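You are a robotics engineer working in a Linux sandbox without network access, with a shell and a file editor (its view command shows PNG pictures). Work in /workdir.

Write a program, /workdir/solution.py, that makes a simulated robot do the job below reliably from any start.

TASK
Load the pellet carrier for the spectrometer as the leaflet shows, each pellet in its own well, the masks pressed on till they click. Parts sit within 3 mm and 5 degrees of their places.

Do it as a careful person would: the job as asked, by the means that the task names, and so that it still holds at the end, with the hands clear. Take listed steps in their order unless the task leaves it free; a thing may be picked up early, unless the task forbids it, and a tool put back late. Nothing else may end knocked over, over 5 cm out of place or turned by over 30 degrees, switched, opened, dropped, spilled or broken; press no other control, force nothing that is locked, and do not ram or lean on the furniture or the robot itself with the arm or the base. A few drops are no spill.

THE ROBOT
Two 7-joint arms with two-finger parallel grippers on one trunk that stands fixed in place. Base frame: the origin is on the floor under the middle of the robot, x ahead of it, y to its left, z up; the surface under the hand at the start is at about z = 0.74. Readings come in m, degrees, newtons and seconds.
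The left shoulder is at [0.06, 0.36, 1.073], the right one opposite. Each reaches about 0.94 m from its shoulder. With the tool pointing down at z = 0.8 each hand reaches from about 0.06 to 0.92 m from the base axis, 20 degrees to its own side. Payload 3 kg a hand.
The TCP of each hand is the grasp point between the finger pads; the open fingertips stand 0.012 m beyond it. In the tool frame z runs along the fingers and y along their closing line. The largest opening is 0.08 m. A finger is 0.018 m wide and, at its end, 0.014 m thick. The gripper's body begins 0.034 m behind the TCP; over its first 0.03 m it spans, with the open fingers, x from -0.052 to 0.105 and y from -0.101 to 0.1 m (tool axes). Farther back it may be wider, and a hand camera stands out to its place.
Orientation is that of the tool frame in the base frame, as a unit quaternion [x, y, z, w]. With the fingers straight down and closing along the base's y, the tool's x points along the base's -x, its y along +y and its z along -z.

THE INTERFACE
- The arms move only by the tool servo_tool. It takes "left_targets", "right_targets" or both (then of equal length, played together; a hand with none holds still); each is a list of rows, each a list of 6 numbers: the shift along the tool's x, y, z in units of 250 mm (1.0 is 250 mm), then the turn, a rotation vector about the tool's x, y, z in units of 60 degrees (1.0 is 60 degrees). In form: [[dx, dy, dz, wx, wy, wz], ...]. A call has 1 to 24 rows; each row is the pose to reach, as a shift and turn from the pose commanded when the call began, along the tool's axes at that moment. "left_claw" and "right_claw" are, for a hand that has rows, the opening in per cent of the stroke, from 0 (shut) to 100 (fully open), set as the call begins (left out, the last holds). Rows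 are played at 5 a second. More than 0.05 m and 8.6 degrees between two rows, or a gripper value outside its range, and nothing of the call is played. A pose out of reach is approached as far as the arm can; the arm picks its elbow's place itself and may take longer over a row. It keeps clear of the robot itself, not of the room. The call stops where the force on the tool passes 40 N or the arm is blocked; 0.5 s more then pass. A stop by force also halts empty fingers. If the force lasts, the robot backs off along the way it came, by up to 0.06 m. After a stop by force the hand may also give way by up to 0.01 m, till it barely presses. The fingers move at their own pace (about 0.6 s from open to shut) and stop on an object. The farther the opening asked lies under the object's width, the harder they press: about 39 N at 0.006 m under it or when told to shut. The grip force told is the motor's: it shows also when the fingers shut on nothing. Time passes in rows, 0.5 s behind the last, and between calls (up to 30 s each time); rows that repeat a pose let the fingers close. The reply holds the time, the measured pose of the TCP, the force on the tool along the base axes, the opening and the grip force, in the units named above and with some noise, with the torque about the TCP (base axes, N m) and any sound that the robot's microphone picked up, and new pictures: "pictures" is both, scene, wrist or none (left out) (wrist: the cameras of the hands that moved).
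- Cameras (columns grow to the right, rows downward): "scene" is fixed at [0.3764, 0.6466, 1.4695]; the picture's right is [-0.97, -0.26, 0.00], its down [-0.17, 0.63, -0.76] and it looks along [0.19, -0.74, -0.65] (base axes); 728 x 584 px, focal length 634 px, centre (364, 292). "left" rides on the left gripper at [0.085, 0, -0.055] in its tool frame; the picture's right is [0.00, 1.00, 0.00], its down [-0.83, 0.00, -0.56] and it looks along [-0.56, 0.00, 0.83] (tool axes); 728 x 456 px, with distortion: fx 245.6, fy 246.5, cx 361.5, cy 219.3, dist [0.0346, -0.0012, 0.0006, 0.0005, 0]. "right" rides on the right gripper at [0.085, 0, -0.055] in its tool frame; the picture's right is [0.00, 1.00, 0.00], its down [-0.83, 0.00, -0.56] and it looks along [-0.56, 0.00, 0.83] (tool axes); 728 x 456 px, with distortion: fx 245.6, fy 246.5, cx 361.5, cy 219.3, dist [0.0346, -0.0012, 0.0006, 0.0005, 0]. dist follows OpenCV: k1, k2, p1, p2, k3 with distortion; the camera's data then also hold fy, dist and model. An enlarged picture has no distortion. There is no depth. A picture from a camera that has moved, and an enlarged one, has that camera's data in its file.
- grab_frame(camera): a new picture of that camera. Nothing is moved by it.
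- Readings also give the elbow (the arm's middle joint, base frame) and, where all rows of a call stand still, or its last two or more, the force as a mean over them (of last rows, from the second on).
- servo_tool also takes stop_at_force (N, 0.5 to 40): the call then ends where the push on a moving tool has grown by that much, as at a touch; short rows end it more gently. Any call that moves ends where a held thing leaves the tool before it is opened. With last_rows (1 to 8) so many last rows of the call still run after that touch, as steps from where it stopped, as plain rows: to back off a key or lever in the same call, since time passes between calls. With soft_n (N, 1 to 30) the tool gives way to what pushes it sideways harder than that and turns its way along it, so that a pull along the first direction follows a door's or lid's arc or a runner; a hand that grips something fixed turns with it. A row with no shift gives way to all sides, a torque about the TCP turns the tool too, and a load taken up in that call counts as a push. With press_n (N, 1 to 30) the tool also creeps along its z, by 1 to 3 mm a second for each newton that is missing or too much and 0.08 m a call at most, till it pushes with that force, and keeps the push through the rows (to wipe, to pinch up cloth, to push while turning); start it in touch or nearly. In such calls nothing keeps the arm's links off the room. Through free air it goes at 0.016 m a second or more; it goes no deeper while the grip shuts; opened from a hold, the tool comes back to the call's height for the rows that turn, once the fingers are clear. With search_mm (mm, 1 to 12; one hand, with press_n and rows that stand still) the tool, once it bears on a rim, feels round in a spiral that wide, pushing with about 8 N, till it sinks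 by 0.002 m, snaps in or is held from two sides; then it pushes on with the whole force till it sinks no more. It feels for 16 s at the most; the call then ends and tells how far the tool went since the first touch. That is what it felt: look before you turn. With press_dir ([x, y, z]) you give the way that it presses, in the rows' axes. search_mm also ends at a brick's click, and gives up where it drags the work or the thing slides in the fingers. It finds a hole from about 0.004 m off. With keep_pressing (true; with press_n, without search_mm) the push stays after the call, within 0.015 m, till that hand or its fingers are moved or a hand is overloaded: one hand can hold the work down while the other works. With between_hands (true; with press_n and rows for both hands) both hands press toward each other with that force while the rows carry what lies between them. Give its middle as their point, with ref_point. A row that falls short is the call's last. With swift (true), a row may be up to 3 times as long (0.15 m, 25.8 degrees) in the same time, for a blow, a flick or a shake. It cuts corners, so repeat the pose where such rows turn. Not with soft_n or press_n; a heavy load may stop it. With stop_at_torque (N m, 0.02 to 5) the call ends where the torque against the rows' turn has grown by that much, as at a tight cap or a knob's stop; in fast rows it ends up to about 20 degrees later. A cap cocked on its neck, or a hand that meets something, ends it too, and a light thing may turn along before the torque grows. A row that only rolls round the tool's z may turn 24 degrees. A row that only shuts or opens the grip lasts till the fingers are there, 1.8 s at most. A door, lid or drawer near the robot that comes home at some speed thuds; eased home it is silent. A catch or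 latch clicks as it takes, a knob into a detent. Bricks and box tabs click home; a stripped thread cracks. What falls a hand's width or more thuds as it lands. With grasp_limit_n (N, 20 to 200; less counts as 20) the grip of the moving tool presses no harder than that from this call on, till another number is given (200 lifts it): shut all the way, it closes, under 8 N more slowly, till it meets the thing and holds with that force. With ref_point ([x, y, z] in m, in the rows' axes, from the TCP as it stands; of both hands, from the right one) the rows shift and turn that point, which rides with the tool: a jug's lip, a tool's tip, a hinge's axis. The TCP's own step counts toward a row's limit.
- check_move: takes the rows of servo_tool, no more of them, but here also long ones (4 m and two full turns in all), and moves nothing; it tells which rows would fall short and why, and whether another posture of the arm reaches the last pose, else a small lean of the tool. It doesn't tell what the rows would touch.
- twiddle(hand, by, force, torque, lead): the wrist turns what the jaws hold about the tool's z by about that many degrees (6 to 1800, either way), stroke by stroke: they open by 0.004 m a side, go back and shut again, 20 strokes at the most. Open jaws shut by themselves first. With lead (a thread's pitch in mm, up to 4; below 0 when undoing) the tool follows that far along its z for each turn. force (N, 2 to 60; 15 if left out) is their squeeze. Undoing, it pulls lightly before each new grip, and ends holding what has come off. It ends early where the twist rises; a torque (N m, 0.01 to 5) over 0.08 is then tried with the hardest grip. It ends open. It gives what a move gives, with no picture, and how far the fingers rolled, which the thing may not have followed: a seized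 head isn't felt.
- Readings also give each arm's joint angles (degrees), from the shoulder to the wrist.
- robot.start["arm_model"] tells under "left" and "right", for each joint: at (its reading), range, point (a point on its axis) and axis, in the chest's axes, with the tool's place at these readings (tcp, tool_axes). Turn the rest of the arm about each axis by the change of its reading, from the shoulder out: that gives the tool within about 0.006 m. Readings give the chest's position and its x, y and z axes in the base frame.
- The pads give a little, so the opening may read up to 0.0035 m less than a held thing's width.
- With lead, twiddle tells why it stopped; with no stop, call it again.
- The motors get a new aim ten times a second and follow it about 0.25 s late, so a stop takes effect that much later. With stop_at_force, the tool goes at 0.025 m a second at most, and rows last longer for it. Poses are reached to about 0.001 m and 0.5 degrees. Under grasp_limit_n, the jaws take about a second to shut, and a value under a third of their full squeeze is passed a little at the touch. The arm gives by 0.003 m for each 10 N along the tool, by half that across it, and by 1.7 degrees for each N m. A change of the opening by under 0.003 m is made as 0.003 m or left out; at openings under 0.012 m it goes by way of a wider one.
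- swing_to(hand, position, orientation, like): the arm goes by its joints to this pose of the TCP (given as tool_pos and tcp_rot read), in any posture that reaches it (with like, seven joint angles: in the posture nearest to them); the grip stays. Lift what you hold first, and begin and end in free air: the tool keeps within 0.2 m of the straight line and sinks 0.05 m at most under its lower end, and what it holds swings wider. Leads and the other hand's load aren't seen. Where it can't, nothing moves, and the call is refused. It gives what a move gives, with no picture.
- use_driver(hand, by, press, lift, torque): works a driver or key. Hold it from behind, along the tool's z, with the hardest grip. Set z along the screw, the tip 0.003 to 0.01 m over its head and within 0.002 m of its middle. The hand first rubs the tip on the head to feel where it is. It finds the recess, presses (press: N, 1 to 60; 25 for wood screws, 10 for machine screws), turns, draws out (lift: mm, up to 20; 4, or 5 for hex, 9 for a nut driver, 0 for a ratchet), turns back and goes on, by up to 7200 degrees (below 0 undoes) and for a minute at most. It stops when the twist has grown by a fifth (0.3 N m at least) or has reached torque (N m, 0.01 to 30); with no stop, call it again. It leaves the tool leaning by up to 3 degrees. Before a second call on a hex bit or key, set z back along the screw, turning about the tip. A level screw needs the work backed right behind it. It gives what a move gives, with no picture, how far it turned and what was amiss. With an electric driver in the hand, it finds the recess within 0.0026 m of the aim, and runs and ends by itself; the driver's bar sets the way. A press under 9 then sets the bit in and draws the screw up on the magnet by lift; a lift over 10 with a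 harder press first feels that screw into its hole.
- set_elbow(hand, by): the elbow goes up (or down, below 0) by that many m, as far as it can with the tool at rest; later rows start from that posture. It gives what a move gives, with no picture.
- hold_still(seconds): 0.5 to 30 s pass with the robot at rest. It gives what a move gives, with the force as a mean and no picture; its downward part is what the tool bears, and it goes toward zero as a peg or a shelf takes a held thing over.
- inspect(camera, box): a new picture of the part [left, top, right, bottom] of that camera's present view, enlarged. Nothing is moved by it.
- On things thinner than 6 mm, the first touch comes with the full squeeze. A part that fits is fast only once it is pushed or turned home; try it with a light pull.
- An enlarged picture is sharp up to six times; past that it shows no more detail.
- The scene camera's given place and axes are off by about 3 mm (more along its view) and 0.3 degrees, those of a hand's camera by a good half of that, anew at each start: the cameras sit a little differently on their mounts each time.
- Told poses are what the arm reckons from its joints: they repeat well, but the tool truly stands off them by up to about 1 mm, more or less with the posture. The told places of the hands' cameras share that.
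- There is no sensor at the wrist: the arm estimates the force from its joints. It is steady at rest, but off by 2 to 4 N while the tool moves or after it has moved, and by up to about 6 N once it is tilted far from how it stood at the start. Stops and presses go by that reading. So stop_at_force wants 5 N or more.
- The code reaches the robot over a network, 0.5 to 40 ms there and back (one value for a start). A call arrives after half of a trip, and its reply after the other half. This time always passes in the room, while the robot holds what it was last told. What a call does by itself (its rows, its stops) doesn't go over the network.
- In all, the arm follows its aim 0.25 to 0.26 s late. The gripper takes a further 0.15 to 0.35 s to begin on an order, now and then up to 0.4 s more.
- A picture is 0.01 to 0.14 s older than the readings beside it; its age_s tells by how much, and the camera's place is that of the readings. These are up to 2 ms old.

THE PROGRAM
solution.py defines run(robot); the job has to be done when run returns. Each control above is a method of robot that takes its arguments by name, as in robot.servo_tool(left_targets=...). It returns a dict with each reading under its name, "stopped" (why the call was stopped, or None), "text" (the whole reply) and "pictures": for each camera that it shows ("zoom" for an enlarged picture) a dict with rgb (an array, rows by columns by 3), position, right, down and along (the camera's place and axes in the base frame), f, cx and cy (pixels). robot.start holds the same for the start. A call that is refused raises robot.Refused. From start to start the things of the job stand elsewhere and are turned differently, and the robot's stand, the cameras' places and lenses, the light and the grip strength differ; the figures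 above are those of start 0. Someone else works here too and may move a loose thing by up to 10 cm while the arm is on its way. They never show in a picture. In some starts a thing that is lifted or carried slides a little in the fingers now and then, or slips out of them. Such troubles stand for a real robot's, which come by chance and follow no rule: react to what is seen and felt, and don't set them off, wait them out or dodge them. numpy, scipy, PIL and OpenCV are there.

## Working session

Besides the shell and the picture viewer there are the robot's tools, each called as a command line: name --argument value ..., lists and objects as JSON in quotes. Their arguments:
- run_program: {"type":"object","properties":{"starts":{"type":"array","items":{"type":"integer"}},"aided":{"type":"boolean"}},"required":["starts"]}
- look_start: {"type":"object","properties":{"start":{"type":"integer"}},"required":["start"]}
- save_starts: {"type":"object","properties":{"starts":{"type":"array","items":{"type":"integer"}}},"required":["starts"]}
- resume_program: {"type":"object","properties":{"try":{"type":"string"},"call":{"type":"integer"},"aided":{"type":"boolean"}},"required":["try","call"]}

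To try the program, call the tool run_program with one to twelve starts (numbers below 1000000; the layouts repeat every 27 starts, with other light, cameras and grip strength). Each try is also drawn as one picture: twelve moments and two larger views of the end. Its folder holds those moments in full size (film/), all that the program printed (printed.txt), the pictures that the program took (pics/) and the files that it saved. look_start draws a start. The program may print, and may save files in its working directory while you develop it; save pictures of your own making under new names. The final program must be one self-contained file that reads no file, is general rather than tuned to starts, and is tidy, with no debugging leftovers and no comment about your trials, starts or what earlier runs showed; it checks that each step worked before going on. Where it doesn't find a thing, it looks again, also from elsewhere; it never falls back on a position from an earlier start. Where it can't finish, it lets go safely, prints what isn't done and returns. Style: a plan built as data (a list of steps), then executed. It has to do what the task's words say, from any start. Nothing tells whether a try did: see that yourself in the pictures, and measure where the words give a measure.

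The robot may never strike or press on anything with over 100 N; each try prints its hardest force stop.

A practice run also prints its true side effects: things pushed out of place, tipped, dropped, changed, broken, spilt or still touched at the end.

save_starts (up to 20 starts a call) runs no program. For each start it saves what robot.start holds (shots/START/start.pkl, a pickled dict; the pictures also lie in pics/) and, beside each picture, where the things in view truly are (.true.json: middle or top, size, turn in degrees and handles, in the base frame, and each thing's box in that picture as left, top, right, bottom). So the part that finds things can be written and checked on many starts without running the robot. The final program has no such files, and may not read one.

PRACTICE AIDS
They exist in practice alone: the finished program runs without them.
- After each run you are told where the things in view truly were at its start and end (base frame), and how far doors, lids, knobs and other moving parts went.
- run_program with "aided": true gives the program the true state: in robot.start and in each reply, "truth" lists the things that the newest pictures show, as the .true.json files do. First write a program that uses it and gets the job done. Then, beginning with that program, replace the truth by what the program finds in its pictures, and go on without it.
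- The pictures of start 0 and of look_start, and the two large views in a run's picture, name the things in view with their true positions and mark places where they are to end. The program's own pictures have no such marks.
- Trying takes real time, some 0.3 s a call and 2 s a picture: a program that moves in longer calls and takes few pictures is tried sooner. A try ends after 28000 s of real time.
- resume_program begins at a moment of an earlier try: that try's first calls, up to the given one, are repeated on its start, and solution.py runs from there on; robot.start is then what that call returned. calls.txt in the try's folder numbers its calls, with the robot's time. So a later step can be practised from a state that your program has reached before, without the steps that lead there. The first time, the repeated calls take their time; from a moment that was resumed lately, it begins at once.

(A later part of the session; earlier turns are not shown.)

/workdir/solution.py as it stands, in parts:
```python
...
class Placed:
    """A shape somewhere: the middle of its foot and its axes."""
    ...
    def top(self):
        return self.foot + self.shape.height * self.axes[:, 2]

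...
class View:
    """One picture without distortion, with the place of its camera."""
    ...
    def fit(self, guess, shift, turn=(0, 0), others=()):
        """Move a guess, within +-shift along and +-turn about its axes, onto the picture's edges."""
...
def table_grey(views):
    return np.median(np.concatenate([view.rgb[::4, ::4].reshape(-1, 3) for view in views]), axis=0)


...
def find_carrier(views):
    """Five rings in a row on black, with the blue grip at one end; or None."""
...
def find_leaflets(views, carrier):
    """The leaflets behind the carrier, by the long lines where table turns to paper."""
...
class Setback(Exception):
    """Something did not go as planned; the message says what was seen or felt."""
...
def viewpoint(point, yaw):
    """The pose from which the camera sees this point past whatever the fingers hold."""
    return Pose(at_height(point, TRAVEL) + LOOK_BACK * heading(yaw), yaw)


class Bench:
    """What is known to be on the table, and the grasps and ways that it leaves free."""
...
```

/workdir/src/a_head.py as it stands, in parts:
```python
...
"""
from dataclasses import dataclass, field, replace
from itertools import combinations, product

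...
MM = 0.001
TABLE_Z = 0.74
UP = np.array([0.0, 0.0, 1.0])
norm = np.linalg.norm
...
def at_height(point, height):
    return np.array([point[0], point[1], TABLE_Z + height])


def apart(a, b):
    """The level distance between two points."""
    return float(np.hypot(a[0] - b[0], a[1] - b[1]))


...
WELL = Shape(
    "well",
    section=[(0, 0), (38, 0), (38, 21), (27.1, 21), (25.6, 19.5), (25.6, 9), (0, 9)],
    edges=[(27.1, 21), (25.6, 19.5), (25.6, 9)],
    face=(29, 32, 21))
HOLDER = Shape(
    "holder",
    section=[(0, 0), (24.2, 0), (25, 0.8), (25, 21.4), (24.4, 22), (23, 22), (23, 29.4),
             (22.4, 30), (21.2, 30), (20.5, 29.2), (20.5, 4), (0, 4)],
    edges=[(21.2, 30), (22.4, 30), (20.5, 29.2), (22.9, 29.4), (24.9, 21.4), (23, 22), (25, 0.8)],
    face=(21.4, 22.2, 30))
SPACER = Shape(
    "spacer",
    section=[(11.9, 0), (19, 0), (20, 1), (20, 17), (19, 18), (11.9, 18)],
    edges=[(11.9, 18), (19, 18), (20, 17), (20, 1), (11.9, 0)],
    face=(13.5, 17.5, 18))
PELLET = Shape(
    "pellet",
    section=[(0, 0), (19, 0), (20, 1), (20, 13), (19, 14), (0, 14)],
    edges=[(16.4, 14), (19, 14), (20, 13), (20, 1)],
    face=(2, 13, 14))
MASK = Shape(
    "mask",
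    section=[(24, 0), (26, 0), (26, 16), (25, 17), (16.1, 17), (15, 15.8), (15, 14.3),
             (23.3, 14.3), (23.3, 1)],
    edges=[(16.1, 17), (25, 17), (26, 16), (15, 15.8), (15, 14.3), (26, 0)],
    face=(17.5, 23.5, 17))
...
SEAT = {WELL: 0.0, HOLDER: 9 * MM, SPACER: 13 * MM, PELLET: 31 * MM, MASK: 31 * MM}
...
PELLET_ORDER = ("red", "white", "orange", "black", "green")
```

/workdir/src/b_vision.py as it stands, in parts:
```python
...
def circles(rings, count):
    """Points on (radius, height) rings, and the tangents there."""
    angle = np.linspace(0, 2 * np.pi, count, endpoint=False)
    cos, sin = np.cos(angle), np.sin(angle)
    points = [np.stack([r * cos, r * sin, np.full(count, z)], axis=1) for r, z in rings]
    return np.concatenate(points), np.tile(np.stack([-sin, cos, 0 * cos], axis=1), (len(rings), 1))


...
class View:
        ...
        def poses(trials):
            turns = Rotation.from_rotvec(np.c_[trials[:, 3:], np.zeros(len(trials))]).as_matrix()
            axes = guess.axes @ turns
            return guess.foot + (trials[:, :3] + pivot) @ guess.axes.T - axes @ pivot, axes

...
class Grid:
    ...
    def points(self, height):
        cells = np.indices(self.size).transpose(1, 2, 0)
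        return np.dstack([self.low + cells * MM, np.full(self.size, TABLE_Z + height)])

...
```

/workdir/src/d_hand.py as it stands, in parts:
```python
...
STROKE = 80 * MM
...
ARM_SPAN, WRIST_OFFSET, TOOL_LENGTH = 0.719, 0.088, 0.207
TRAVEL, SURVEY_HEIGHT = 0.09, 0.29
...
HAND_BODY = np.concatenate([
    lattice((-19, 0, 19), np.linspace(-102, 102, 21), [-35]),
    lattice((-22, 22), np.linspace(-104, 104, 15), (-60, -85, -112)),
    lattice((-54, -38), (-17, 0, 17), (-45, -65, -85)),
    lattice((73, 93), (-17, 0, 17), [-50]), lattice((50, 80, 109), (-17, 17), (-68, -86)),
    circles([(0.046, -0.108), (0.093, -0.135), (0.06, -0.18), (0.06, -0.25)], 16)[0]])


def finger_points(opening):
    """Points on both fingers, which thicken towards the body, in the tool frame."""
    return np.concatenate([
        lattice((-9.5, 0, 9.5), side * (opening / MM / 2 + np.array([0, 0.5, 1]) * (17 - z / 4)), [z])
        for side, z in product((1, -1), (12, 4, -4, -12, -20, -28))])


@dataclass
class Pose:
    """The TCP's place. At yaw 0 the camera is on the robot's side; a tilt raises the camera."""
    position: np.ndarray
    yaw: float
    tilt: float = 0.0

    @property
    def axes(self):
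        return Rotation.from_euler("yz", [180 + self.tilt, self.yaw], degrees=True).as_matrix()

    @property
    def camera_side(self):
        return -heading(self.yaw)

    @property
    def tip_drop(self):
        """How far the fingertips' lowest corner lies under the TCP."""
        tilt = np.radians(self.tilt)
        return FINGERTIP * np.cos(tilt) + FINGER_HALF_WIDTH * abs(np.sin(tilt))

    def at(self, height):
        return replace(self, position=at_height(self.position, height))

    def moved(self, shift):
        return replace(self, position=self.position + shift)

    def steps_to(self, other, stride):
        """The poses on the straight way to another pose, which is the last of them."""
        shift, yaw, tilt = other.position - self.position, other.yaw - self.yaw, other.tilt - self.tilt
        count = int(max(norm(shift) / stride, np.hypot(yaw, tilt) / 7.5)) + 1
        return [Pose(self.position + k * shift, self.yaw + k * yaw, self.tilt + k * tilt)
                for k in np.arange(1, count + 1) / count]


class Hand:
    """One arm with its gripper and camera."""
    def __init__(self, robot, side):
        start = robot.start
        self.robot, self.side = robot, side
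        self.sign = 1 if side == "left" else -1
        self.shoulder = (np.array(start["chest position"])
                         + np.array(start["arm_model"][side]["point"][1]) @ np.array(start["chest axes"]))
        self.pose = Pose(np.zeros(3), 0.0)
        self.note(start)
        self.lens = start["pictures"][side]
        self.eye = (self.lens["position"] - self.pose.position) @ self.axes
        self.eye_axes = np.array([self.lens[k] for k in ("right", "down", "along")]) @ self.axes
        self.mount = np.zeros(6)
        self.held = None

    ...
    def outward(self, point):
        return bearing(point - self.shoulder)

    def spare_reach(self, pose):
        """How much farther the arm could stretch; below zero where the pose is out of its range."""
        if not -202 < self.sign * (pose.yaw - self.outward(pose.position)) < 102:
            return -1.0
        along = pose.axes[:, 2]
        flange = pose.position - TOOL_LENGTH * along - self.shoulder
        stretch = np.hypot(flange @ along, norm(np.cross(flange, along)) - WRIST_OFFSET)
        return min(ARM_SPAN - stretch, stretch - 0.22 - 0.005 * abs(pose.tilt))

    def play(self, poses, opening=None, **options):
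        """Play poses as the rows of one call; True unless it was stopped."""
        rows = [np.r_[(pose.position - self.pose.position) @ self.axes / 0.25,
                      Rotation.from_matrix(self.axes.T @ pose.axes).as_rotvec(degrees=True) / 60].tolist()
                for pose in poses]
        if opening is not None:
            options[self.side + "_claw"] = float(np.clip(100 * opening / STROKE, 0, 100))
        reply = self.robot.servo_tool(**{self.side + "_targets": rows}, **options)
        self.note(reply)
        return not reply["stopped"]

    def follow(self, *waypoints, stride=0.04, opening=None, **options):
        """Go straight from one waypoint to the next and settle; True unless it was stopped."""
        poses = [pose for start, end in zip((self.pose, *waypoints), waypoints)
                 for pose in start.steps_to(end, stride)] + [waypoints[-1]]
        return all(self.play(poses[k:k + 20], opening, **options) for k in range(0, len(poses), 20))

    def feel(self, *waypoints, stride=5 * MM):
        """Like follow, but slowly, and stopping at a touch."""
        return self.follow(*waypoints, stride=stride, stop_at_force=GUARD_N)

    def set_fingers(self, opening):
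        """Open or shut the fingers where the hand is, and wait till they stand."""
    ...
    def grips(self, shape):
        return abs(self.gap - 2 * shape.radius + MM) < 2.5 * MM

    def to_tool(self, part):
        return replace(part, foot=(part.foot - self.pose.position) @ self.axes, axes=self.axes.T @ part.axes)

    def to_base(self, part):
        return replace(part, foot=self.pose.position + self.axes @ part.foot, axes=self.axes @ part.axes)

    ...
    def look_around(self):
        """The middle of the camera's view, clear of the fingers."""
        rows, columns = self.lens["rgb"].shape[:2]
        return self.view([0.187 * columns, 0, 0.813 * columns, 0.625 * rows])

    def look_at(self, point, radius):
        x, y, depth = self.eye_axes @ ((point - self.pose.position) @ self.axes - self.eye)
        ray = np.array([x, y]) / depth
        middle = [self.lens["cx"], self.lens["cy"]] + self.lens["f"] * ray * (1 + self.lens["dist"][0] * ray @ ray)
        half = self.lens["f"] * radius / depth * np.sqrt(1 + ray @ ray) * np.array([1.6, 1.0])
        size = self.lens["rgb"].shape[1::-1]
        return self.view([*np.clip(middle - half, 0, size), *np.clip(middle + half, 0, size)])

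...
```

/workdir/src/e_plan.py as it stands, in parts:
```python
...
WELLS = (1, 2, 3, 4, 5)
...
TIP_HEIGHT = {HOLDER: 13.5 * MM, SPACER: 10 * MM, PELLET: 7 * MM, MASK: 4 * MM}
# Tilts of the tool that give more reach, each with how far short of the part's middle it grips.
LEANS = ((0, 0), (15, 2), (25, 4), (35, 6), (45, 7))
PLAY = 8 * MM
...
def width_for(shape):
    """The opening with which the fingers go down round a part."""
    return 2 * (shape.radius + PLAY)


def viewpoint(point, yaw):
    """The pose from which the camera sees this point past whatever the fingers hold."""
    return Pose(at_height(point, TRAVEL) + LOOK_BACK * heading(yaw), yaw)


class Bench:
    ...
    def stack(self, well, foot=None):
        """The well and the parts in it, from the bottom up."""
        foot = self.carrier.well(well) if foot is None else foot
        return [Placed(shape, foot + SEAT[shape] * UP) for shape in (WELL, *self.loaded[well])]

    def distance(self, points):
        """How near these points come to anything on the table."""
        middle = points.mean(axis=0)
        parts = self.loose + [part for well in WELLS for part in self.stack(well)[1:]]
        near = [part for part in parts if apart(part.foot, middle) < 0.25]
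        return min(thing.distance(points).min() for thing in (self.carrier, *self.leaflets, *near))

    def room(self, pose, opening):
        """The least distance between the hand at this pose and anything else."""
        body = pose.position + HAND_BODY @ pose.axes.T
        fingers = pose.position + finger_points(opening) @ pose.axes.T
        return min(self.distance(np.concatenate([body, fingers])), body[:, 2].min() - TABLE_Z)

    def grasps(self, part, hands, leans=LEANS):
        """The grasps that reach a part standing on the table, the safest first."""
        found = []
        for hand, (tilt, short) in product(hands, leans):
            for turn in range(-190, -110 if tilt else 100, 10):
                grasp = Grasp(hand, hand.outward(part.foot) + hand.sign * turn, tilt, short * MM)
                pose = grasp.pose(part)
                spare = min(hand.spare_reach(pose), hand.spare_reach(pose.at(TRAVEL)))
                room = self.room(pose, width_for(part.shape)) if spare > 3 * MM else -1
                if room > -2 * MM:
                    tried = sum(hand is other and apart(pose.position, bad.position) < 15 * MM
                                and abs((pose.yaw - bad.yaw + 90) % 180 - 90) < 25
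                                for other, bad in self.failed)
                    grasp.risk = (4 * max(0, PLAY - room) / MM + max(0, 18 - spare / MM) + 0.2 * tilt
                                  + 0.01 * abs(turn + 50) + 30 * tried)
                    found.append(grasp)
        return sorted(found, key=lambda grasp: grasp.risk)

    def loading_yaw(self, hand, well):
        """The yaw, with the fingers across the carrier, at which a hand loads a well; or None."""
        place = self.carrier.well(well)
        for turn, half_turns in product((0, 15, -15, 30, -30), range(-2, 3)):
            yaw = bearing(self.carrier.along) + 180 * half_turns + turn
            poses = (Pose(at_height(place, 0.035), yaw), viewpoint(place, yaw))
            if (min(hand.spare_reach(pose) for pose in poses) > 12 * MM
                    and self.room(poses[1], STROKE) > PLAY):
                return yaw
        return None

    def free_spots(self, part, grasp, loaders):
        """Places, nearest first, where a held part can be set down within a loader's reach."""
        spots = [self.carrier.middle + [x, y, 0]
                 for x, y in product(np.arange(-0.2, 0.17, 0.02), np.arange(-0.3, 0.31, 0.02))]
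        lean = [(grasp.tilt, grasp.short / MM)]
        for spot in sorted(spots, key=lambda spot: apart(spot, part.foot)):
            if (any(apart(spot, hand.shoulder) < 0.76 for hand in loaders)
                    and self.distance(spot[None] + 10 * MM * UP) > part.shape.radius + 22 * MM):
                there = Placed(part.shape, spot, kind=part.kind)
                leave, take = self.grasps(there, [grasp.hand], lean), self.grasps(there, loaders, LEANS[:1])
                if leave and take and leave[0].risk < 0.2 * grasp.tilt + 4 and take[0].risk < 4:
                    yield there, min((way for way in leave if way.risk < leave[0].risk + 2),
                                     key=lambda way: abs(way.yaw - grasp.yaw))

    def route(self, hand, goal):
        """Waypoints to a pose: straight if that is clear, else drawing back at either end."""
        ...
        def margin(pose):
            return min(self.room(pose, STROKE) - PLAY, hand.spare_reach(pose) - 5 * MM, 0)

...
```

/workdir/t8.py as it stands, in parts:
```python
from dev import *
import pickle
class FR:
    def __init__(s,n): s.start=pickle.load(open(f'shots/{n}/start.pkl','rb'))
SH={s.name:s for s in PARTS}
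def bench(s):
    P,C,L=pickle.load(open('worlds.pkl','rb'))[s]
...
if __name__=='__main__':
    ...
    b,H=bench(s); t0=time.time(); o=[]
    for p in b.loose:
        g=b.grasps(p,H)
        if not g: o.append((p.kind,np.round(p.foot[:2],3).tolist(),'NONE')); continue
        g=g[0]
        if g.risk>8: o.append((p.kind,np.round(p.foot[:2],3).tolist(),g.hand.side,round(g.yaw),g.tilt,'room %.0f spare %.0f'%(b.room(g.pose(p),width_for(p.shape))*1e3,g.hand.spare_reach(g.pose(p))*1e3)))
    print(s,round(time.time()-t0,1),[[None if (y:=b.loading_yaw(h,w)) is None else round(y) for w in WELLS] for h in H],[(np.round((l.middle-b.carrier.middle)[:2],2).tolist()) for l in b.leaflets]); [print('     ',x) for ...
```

```bash
cd /workdir && python - <<'E'
s=open('/workdir/src/d_hand.py').read()
old=s[s.index("    def spare_reach"):s.index("    def play")]
new='''    def wrist(self, pose):
        """The middle of the wrist, which stands off the tool's axis towards the shoulder."""
        along = pose.axes[:, 2]
        flange = pose.position - TOOL_LENGTH * along
        back = np.cross(along, np.cross(self.shoulder - flange, along))
        return flange + WRIST_OFFSET * back / norm(back)

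    def spare_reach(self, pose):
        """How much farther the arm could stretch; below zero where the pose is out of its range."""
        least = -207 if pose.tilt > 20 else -198
        if not least < self.sign * (pose.yaw - self.outward(pose.position)) < 102:
            return -1.0
        stretch = norm(self.wrist(pose) - self.shoulder)
        return min(ARM_SPAN - stretch, stretch - 0.22 - 0.0045 * abs(pose.tilt))

    def body(self, pose):
        """Points on the hand and the wrist at this pose."""
        return np.concatenate([pose.position + HAND_BODY @ pose.axes.T, self.wrist(pose) + WRIST_BALL])

'''
s=s.replace(old,new).replace('''(0.06, -0.25)], 16)[0]])
''','''(0.06, -0.25)], 16)[0]])
WRIST_BALL = circles([(0.02, -0.06), (0.045, -0.045), (0.062, -0.01)], 10)[0]
''')
s=s.replace('''    @property
    def axes(self):''','''    @cached_property
    def axes(self):''')
open('/workdir/src/d_hand.py','w').write(s)
s=open('/workdir/src/a_head.py').read()
s=s.replace("from itertools","from functools import cached_property\nfrom itertools")
open('/workdir/src/a_head.py','w').write(s)

s=open('/workdir/src/e_plan.py').read()
old=s[s.index("# Tilts of the tool"):s.index("PLAY = ")]
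s=s.replace(old,'''# Tilts of the tool, which give more reach, each with the turns from the arm's direction to try.
TILTS = {0: range(-195, 100, 10),
         **{tilt: range(-205, -120, 5) for tilt in (15, 25, 35, 43, 50)},
         **{tilt: range(-70, 71, 10) for tilt in (-15, -25, -32)}}
''')
old=s[s.index("@dataclass\nclass Grasp"):s.index("def viewpoint")]
s=s.replace(old,'''@dataclass
class Grasp:
    """A way to take a part; `aside` (-1, 0 or 1) sets the wide open hand off to one side of it."""
    hand: Hand
    yaw: float
    tilt: float
    aside: int = 0
    risk: float = 0.0

    def opening(self, part):
        return STROKE if self.aside else 2 * (part.shape.radius + PLAY)

    def pose(self, part):
        pose = Pose(part.foot, self.yaw, self.tilt)
        tip = TIP_HEIGHT[part.shape] / 2 + MM if self.tilt else TIP_HEIGHT[part.shape]
        short = 9 * MM * np.sin(np.radians(self.tilt))
        beside = self.aside * (STROKE / 2 - part.shape.radius - 4 * MM)
        return pose.moved((tip + pose.tip_drop) * UP - short * pose.camera_side + beside * pose.axes[:, 1])


''')
old=s[s.index("    def distance(self, points):"):s.index("    def loading_yaw")]
s=s.replace(old,'''    def distance(self, points):
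        """How near these points come to anything on the table."""
        parts = self.loose + [part for well in WELLS for part in self.stack(well)[1:]]
        low = points[points[:, 2] < TABLE_Z + 0.08]
        nearest = [thing.distance(points).min() for thing in (self.carrier, *self.leaflets)]
        return min(nearest + [part.distance(low).min(initial=1.0) for part in parts])

    def room(self, hand, pose, opening):
        """The least distance between the hand at this pose and anything else."""
        body = hand.body(pose)
        fingers = pose.position + finger_points(opening) @ pose.axes.T
        return min(self.distance(np.concatenate([body, fingers])), body[:, 2].min() - TABLE_Z + 2 * MM)

    def grasps(self, part, hands, tilts=tuple(TILTS), asides=(0,)):
        """The grasps that reach a part standing on the table, the safest first."""
        found = []
        for hand, tilt, aside in product(hands, tilts, asides):
            for turn in TILTS[tilt]:
                grasp = Grasp(hand, hand.outward(part.foot) + hand.sign * turn, tilt, aside)
                pose = grasp.pose(part)
                spare = min(hand.spare_reach(pose), hand.spare_reach(pose.at(TRAVEL)))
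                room = self.room(hand, pose, grasp.opening(part)) if spare > MM else -1
                if room > -3 * MM:
                    tried = sum(hand is other and apart(pose.position, bad.position) < 8 * MM
                                and abs(pose.yaw - bad.yaw) < 12 and abs(pose.tilt - bad.tilt) < 5
                                for other, bad in self.failed)
                    grasp.risk = (4 * max(0, PLAY - room) / MM + max(0, 14 - spare / MM) + 0.2 * abs(tilt)
                                  + 0.01 * abs(turn + 90) + 30 * tried)
                    found.append(grasp)
        return sorted(found, key=lambda grasp: grasp.risk)

    def best_grasp(self, part, hands):
        """The safest grasp, upright if that is safe enough; or None."""
        found = []
        for tilts, asides, good in (([0], [0], 3), (TILTS, [0], 22), (TILTS, [1, -1], 0)):
            found = sorted(found + self.grasps(part, hands, tilts, asides), key=lambda grasp: grasp.risk)
            if found and found[0].risk < good:
                break
        return found[0] if found else None

''')
s=s.replace("self.room(poses[1], STROKE)","self.room(hand, poses[1], STROKE)").replace("self.room(pose, STROKE) - PLAY","self.room(hand, pose, STROKE) - PLAY")
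s=s.replace('''        lean = [(grasp.tilt, grasp.short / MM)]
''','').replace("self.grasps(there, [grasp.hand], lean), self.grasps(there, loaders, LEANS[:1])","self.grasps(there, [grasp.hand], [grasp.tilt]), self.grasps(there, loaders, [0])").replace("0.2 * grasp.tilt + 4","0.2 * abs(grasp.tilt) + 10")
open('/workdir/src/e_plan.py','w').write(s)
s=open('/workdir/t8.py').read()
s=s.replace("g=b.grasps(p,H)","g=b.best_grasp(p,H)").replace("        g=g[0]\n","").replace("g.risk>8","g.risk>7").replace("b.room(g.pose(p),width_for(p.shape))","b.room(g.hand,g.pose(p),g.opening(p))").replace("g.tilt,","g.tilt,g.aside,")
s=s.replace("""    print(s,round""","""        if g.tilt:
            b.loose.remove(p); sp=next(b.free_spots(p,g,[H[1] if b.loading_yaw(H[1],5) else H[0]]),None); b.loose.insert(0,p)
            if not sp: o.append('NO SPOT')
            else:
                hh=g.hand; hh.pose=g.pose(p).at(TRAVEL); b.loose.remove(p); goal=sp[1].pose(sp[0]).at(TRAVEL); r=b.route(hh,goal); 
                m=min(b.room(hh,q,STROKE) for a,c in zip([hh.pose]+r,r) for q in a.steps_to(c,0.01)); b.loose.insert(0,p)
                if m<0.008 or len(r)>1: o.append(('   route',p.kind,len(r),round(m*1e3),np.round(sp[0].foot[:2],2).tolist()))
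    print(s,round""").replace("for p in b.loose:","for p in list(b.loose):")
open('/workdir/t8.py','w').write(s)
E
python t8.py
```

```text
0 1.0 [[-90, -90, -90, None, None], [90, 90, 90, 90, -90]] [[0.21, 0.02], [0.23, -0.6]]
1 1.3 [[-89, -89, -89, -89, None], [91, 91, 91, 91, -89]] [[0.24, 0.01], [0.26, 0.13], [0.24, -0.63]]
2 1.6 [[-93, -93, -93, -93, None], [87, 87, 87, 87, 87]] [[0.23, 0.01], [0.24, -0.62]]
3 1.3 [[-90, -90, -90, -90, -90], [90, 90, 90, 90, 90]] [[0.24, 0.03], [0.24, -0.63]]
      ('   route', 'holder', 2, 20, [0.73, -0.03])
4 1.5 [[-90, -90, -90, -90, -90], [90, 90, 90, 90, 90]] [[0.24, 0.01], [0.24, -0.65]]
      ('holder', [0.92, 0.268], 'left', -26, -32, 0, 'room 8 spare 15')
5 1.5 [[-91, -91, -91, -91, -91], [89, 89, 89, 89, 89]] [[0.25, -0.02], [0.25, -0.64]]
      ('holder', [0.907, 0.25], 'left', -212, 35, 0, 'room 8 spare 27')
6 2.2 [[-90, -90, -90, -90, None], [90, 90, 90, 90, 90]] [[0.24, 0.0], [0.25, -0.65]]
      ('black', [0.944, -0.336], 'right', 192, 35, 0, 'room 5 spare 2')
7 2.3 [[-90, -90, -90, -90, None], [90, 90, 90, 90, 90]] [[0.23, -0.03], [0.24, -0.65]]
      ('holder', [0.905, 0.187], 'left', -32, -32, 0, 'room 8 spare 18')
8 0.9 [[-89, -89, -89, -89, -89], [None, 91, 91, 91, 91]] [[0.24, 0.0], [0.24, -0.65]]
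9 1.5 [[-90, -90, -90, -90, None], [90, 90, 90, 90, 90]] [[0.24, -0.0], [0.24, -0.64]]
10 1.5 [[-90, -90, -90, -90, -90], [90, 90, 90, 90, 90]] [[0.23, 0.01], [0.24, -0.65]]
      ('mask', [0.926, -0.276], 'right', 211, 43, 1, 'room 4 spare 15')
      ('   route', 'mask', 2, 33, [0.76, -0.1])
      ('   route', 'spacer', 2, 24, [0.76, -0.06])
11 2.4 [[-89, -89, -89, -89, -89], [None, 91, 91, 91, 91]] [[0.24, -0.02], [0.25, -0.65]]
      ('spacer', [0.928, 0.298], 'left', -184, 35, 0, 'room 8 spare 18')
      ('spacer', [0.935, 0.396], 'left', -153, 43, 0, 'room 8 spare 14')
```

```bash
cd /workdir && cat > src/f_job.py <<'E'
# ------------------------------------------------------------------- the job

@dataclass
class Step:
    """Put a part of this kind into this well."""
    shape: Shape
    kind: str
    well: int

    def __str__(self):
        name = f"{self.kind} pellet" if self.shape is PELLET else self.kind
        return f"{name} in well {self.well}"


PLAN = [
    *(Step(HOLDER, "holder", well) for well in WELLS),
    *(Step(SPACER, "spacer", well) for well in WELLS),
    *(Step(PELLET, colour, well) for colour, well in zip(PELLET_ORDER, WELLS)),
    *(Step(MASK, "mask", well) for well in WELLS),
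]

SURVEY_STOPS = {"left": [(0.42, 0.33), (0.42, 0.05), (0.68, 0.05), (0.68, 0.33)],
                "right": [(0.42, -0.45), (0.42, -0.2), (0.68, -0.2), (0.68, -0.45)]}
SURVEY_SHIFTS = [(0, 0), (-0.04, 0.06), (0.03, -0.06)]
LEAST_SUPPORT = 0.33
ATTEMPTS = 8
PRESS_N = 30


class Job:
    def __init__(self, robot):
        self.hands = [Hand(robot, "left"), Hand(robot, "right")]
        self.bench = Bench()
        self.surveys = 0

    # Moving about

    def rest_pose(self, hand):
        return Pose(at_height([0.36, hand.sign * 0.52], SURVEY_HEIGHT), 0.0)

    def travel(self, hand, goal, opening=None):
        """Bring a hand to a pose above the things, with the other hand out of its way."""
        for other in self.hands:
            rest = self.rest_pose(other)
            if other is not hand and apart(other.pose.position, rest.position) > 0.02:
                self.go(other, rest, STROKE)
        self.go(hand, goal, opening)

    def go(self, hand, goal, opening=None):
        waypoints = self.bench.route(hand, goal) if self.bench.carrier else [goal]
        if not hand.follow(*waypoints, opening=opening):
            raise Setback(f"the {hand.side} hand was stopped on its way: {hand.reply['stopped']}")
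        if norm(hand.pose.position - goal.position) > 5 * MM:
            raise Setback(f"the {hand.side} hand fell short of its goal")

    def rise(self, hand):
        """Straight up to the travelling height."""
        if hand.pose.position[2] < TABLE_Z + TRAVEL - 5 * MM:
            hand.follow(hand.pose.at(TRAVEL), stride=0.02)

    # Looking

    def survey(self, wanted):
        """Look the table over, from other places too if need be, till the wanted kinds are found."""
        bench, views = self.bench, []
        for shift in SURVEY_SHIFTS:
            for hand in self.hands:
                own = []
                for stop in SURVEY_STOPS[hand.side]:
                    self.travel(hand, Pose(at_height(np.add(stop, shift), SURVEY_HEIGHT), 0.0), STROKE)
                    own.append(hand.look_around())
                for view in own:
                    view.grey = table_grey(own)
                views += own
            carrier = find_carrier(views)
            if carrier is not None:
                bench.carrier = carrier
                bench.leaflets = find_leaflets(views, carrier) or bench.leaflets
                bench.loose = find_parts(views, carrier, bench.leaflets)
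                if bench.leaflets and not Counter(wanted) - Counter(part.kind for part in bench.loose):
                    return
        if bench.carrier is None:
            raise Setback("the carrier is nowhere to be seen")

    def sight(self, hand, guess, shift, turn=(0, 0), others=(), view=None):
        """Where a thing is that should be within `shift` mm and `turn` degrees of a guess; or None."""
        view = view or hand.look_at(guess.foot + guess.shape.height / 2 * UP, guess.shape.radius + 0.018)
        found = view.fit(guess, np.array(shift) * MM, turn, others)
        return found if found.support > LEAST_SUPPORT else None

    def calibrate(self, hand):
        """Find how the camera sits on the hand, by looking at one well from four sides."""
        foot = min((self.bench.carrier.well(well) for well in WELLS), key=lambda p: apart(p, hand.shoulder))
        well, views, sighted = Placed(WELL, foot), [], []
        for turn in (80, -10, -100, -190):
            self.travel(hand, viewpoint(well.foot, hand.outward(foot) + hand.sign * turn), STROKE)
            views.append(hand.look_at(well.top, 0.045))
            sighted.append(self.sight(hand, well, (10, 10, 4), view=views[-1]))
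            if sighted[-1] is None:
                raise Setback("the well to calibrate on is not where it was")
        if hand.calibrate(views, sighted) > 5:
            raise Setback("the views of the well do not agree")
        hand.calibrated = True

    def sight_well(self, hand, well, yaw):
        """Look at a well from close by; its foot, as measured on its holder if it has one."""
        bench = self.bench
        self.travel(hand, viewpoint(bench.carrier.well(well), yaw))
        stack = bench.stack(well)
        target = stack.pop(min(1, len(stack) - 1))
        found = self.sight(hand, target, (8, 8, 1.5), others=stack)
        if found is None:
            raise Setback(f"well {well} is not where it was")
        bench.carrier.middle = at_height(bench.carrier.middle + found.foot - target.foot, 0)
        return found.foot - SEAT[target.shape] * UP

    def sight_held(self, hand):
        """Measure anew how the held part sits in the fingers; it is returned in the base frame."""
        found = hand.grips(hand.held.shape) and self.sight(hand, hand.to_base(hand.held), (6, 1, 7), (2, 14))
        if not found:
            raise Setback(f"the {hand.held.shape.name} is not in the fingers as it was taken")
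        hand.held = hand.to_tool(found)
        return found

    # Handling

    def choose(self, step, loaders):
        """The part for a step and the grasp for it; parts that a loader can take upright come first."""
        bench, options = self.bench, []
        for part in bench.loose:
            for hands in (loaders, self.hands) if part.kind == step.kind else ():
                grasp = bench.best_grasp(part, hands)
                if grasp:
                    direct = grasp.hand in loaders and grasp.tilt == 0
                    ahead = (part.foot - bench.carrier.middle) @ bench.carrier.along
                    switch = apart(grasp.hand.pose.position, self.rest_pose(grasp.hand).position) < 0.02
                    options.append((grasp.risk + 12 * (not direct) + 10 * ahead + switch, part, grasp))
        if not options:
            raise Setback(f"no {step.kind} is in sight and in reach")
        return min(options, key=lambda option: option[0])[1:]

    def pick(self, part, grasp):
        hand, name = grasp.hand, part.shape.name
        self.bench.failed.append((hand, grasp.pose(part)))
        self.travel(hand, grasp.pose(part).at(TRAVEL), grasp.opening(part))
        found = self.sight(hand, part, (9, 9, 1))
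        if found is None:
            raise Setback(f"the {name} is not where it was")
        part.foot = found.foot
        pose = grasp.pose(part)
        if not hand.feel(pose.at(TRAVEL - 0.01), pose) or norm(hand.pose.position - pose.position) > 2.5 * MM:
            raise Setback(f"the fingers did not get down round the {name}")
        found = self.sight(hand, part, (5, 5, 1))
        if found is None or apart(found.foot, part.foot) > 3 * MM:
            raise Setback(f"the {name} is no longer between the fingers")
        hand.set_fingers(0.0)
        if not hand.grips(part.shape):
            hand.set_fingers(grasp.opening(part))
            raise Setback(f"the fingers did not shut on the {name}'s width")
        self.bench.failed.pop()
        self.bench.loose.remove(part)
        side = pose.camera_side
        hand.held = hand.to_tool(replace(part, axes=np.array([side, np.cross(UP, side), UP]).T))
        hand.held.foot[1] = 0.0
        self.rise(hand)

    def holding_pose(self, hand, foot, yaw):
        """The pose at which the held part stands upright with its foot at this point."""
        up = hand.held.axes[:, 2]
        pose = Pose(foot, yaw, np.degrees(np.arctan2(up[0], -up[2])))
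        return pose.moved(-pose.axes @ hand.held.foot)

    def release(self, hand):
        hand.set_fingers(2 * (hand.held.shape.radius + 5 * MM))
        hand.held = None
        self.rise(hand)

    def set_down(self, hand, loaders):
        """Put the held part on a free spot of the table, within easy reach of a loader."""
        part = hand.to_base(hand.held)
        tilt = min(TILTS, key=lambda tilt: abs(tilt - hand.pose.tilt))
        for there, grasp in self.bench.free_spots(part, Grasp(hand, hand.pose.yaw, tilt), loaders):
            pose = self.holding_pose(hand, there.foot, grasp.yaw)
            self.travel(hand, pose.at(TRAVEL))
            if not hand.grips(part.shape):
                raise Setback(f"the {part.shape.name} has left the fingers")
            hand.feel(pose.moved(12 * MM * UP)) and hand.feel(pose, stride=2.5 * MM)
            if hand.pose.position[2] < pose.position[2] + 10 * MM:
                self.bench.loose.append(there)
                return self.release(hand)
            self.bench.loose.append(replace(there, kind="obstacle"))
            self.rise(hand)
        raise Setback("there is no free spot on the table")

    def load(self, hand, step, yaw):
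        """Put the held part into its well, and see that it has seated."""
        shape, bench = step.shape, self.bench
        foot = self.sight_well(hand, step.well, yaw)
        stack = bench.stack(step.well, foot)
        seat = foot + SEAT[shape] * UP
        mouth = max(part.top[2] for part in stack)
        above = self.holding_pose(hand, np.r_[seat[:2], mouth + 8 * MM], yaw)
        if not hand.feel(above.at(TRAVEL - 0.008), above):
            raise Setback(f"the {shape.name} met something over the well")
        self.sight_held(hand)
        pose = self.holding_pose(hand, seat, yaw)
        rim = stack[0].top[2] if shape in (HOLDER, MASK) else stack[1].top[2]
        pose = pose.moved(max(0, rim + MM + pose.tip_drop - pose.position[2]) * UP)
        if abs(pose.tilt) > 8 or pose.position[2] - hand.held.foot[2] > mouth - 4 * MM:
            raise Setback(f"the {shape.name} has slid too far in the fingers")
        hand.feel(pose.at(hand.pose.position[2] - TABLE_Z - 3 * MM), pose, stride=2 * MM)
        found = self.sight_held(hand)
        if found.foot[2] > mouth - 3 * MM or found.lean > 5 or apart(found.foot, seat) > 2.5 * MM:
            raise Setback(f"the {shape.name} did not go into its place")
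        if shape is MASK:
            self.press(hand)
        self.release(hand)
        self.travel(hand, viewpoint(foot, yaw))
        found = self.sight(hand, Placed(shape, seat), (3, 3, 8), (10, 10), stack)
        if found is None or abs(found.foot[2] - seat[2]) > 2 * MM or found.lean > 4:
            raise Setback(f"the {shape.name} has not seated")
        bench.loaded[step.well].append(shape)

    def press(self, hand):
        hand.play([hand.pose] * 12, press_n=PRESS_N)

    def recover(self, wanted):
        """Empty both hands and find everything anew."""
        for hand in self.hands:
            self.rise(hand)
            if hand.held and hand.grips(hand.held.shape):
                self.set_down(hand, [hand])
            hand.held = None
        self.survey(wanted)

    def attempt(self, step):
        """Move one part; True if it went into its well, False if only nearer to it."""
        for hand in self.hands:
            if not hand.calibrated:
                self.calibrate(hand)
        yaws = {hand: self.bench.loading_yaw(hand, step.well) for hand in self.hands}
        loaders = [hand for hand in self.hands if yaws[hand] is not None]
        part, grasp = self.choose(step, loaders)
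        self.pick(part, grasp)
        if grasp.tilt or grasp.hand not in loaders:
            self.set_down(grasp.hand, loaders)
            return False
        self.load(grasp.hand, step, yaws[grasp.hand])
        return True

    def carry_out(self, plan):
        """Do the steps in their order; those that could not be done are returned."""
        shaken = True
        for index, step in enumerate(plan):
            for _ in range(ATTEMPTS):
                try:
                    if shaken:
                        self.recover([later.kind for later in plan[index:]])
                    shaken = False
                    if self.attempt(step):
                        break
                except Setback as setback:
                    print(f"{step}: {setback}")
                    shaken = True
            else:
                return plan[index:]
        return []

    def clear_hands(self):
        for hand in self.hands:
            self.rise(hand)
            self.go(hand, self.rest_pose(hand), STROKE)


def run(robot):
    job = Job(robot)
    undone = job.carry_out(PLAN)
    job.clear_hands()
    print("Not done: " + ", ".join(map(str, undone)) if undone else "The carrier is loaded.")
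E
sed -i 's/^from dataclasses/from collections import Counter\nfrom dataclasses/' src/a_head.py
sed -i 's/        self.mount = np.zeros(6)/        self.mount, self.calibrated = np.zeros(6), False/' src/d_hand.py
cat > dbg.py <<'E'

# ---- development log
import time as _t
_LOG=open('log.txt','w'); _N=[0]; _T=[0.0]
def _l(*a): print('%6.1f'%_T[0],*a,file=_LOG,flush=True)
_r=lambda a,k=1:np.round(np.array(a,float),k).tolist()
_fit=View.fit
def _f(self,guess,shift,turn=(0,0),others=()):
    r=_fit(self,guess,shift,turn,others)
    _l('   fit',getattr(self,'n','-'),guess.shape.name,'sup %.2f'%r.support,'d',_r((r.foot-guess.foot)*1e3),'lean %.1f'%r.lean,'at',_r((r.foot-[0,0,TABLE_Z])*1e3))
    return r
View.fit=_f
_view=Hand.view
def _v(self,box):
    v=_view(self,box); _N[0]+=1; v.n='p%d'%_N[0]; return v
Hand.view=_v
_play=Hand.play
def _p(self,poses,opening=None,**o):
    ok=_play(self,poses,opening,**o); R=self.reply; _T[0]=R['time_s']; _N[0]+=1
    extra={k:v for k,v in R.items() if not k.startswith(('left_','right_','chest','time_s','text','pictures','truth')) and v}
    if extra or o or opening==0: _l('   c%d'%_N[0],self.side[0],len(poses),'err',_r((self.pose.position-poses[-1].position)*1e3),'z %.1f'%((self.pose.position[2]-TABLE_Z)*1e3),'F',_r(R[self.side+'_ft_force']),'gap %.1f'%(self.gap*1e3),{k:str(v)[:90] for k,v in extra.items()} or '')
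    return ok
Hand.play=_p
def _wrap(name,desc):
    f=getattr(Job,name)
    def g(self,*a,**k):
        _l('c%d'%_N[0],name,desc(self,*a,**k))
        try: return f(self,*a,**k)
        except Setback as e: _l('SETBACK',name,e); raise
    setattr(Job,name,g)
_wrap('pick',lambda s,p,g:(p.kind,_r(p.foot[:2],3),g.hand.side,round(g.yaw),g.tilt,g.aside,round(g.risk,1)))
_wrap('load',lambda s,h,st,y:(str(st),h.side,round(y)))
_wrap('set_down',lambda s,h,*a:h.side)
_wrap('survey',lambda s,w:'')
_wrap('attempt',lambda s,st:str(st))
_cal=Hand.calibrate
def _c(self,v,s):
    r=_cal(self,v,s); _l('calib',self.side,_r(self.mount[:3]*1e3),_r(np.degrees(self.mount[3:]),2),'misfit %.1f'%r); return r
Hand.calibrate=_c
_fp=find_parts
def find_parts(*a,**k):
    r=_fp(*a,**k); _l('found',dict(Counter(p.kind for p in r))); return r
E
cat > mk.sh <<'E'
#!/bin/bash
# mk.sh [extra dev files]: build solution.py
cd /workdir; cat src/[a-z]_*.py "$@" > solution.py; python -c "import ast;ast.parse(open('solution.py').read())"; python -m pyflakes solution.py 2>/dev/null | head
E
chmod +x mk.sh
cat > x1.py <<'E'
PLAN=[s for s in PLAN if s.well==1]
def _press(self,hand):
    for n in (10,15,20,25,30):
        hand.play([hand.pose]*6,press_n=n); _l(hand.reply['text'].replace('\n',' | ')[-300:]); self.sight_held(hand)
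Job.press=_press
ATTEMPTS=3
E
./mk.sh dbg.py x1.py
```

```text
(no output)
```

run_program --starts '[1]'

```text
start 1: the program ran to its end; ended at 201 s after 125 calls; force stops 0; side effects: none; picture: runs/010_start1/film.png
truly, at the start (base frame, m): pellet carrier middle [0.592, -0.104, 0.757], turned -89.0 degrees; steel holder middle [0.603, 0.14, 0.755], turned -180.0 degrees; spacer ring middle [0.761, 0.105, 0.749], turned 1.0 degrees; iron ore pellet middle [0.491, -0.311, 0.747], turned 26.0 degrees; steel holder middle [0.518, 0.191, 0.755], turned -109.0 degrees; spacer ring middle [0.513, 0.27, 0.749], turned 9.0 degrees; limestone pellet middle [0.78, -0.102, 0.747], turned 160.0 degrees; steel holder middle [0.694, 0.19, 0.755], turned 9.0 degrees; spacer ring middle [0.778, 0.181, 0.749], turned -159.0 degrees; bauxite pellet middle [0.779, -0.346, 0.747], turned -105.0 degrees; steel holder middle [0.685, 0.287, 0.755], turned -34.0 degrees; spacer ring middle [0.445, -0.115, 0.749], turned 38.0 degrees; manganese ore pellet middle [0.782, -0.013, 0.747], turned -131.0 degrees; steel holder middle [0.401, 0.071, 0.755], turned 85.0 degrees; spacer ring middle [0.683, -0.005, 0.749], turned -124.0 degrees; copper ore pellet middle [0.42, -0.035, 0.747], turned -46.0 degrees
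truly, at the end (base frame, m): pellet carrier middle [0.592, -0.104, 0.757], turned -89.0 degrees; steel holder middle [0.603, 0.14, 0.755], turned -180.0 degrees; spacer ring middle [0.761, 0.105, 0.749], turned 1.0 degrees; iron ore pellet middle [0.594, 0.022, 0.778], turned 26.0 degrees; steel holder middle [0.518, 0.191, 0.755], turned -109.0 degrees; spacer ring middle [0.594, 0.023, 0.762], turned 26.0 degrees; limestone pellet middle [0.78, -0.102, 0.747], turned 160.0 degrees; steel holder middle [0.694, 0.19, 0.755], turned 9.0 degrees; spacer ring middle [0.778, 0.181, 0.749], turned -159.0 degrees; bauxite pellet middle [0.779, -0.346, 0.747], turned -105.0 degrees; steel holder middle [0.594, 0.023, 0.764], turned -21.0 degrees; spacer ring middle [0.445, -0.115, 0.749], turned 38.0 degrees; manganese ore pellet middle [0.782, -0.013, 0.747], turned -131.0 degrees; steel holder middle [0.401, 0.071, 0.755], turned 85.0 degrees; spacer ring middle [0.683, -0.005, 0.749], turned -124.0 degrees; copper ore pellet middle [0.42, -0.035, 0.747], turned -46.0 degrees
The carrier is loaded.
```

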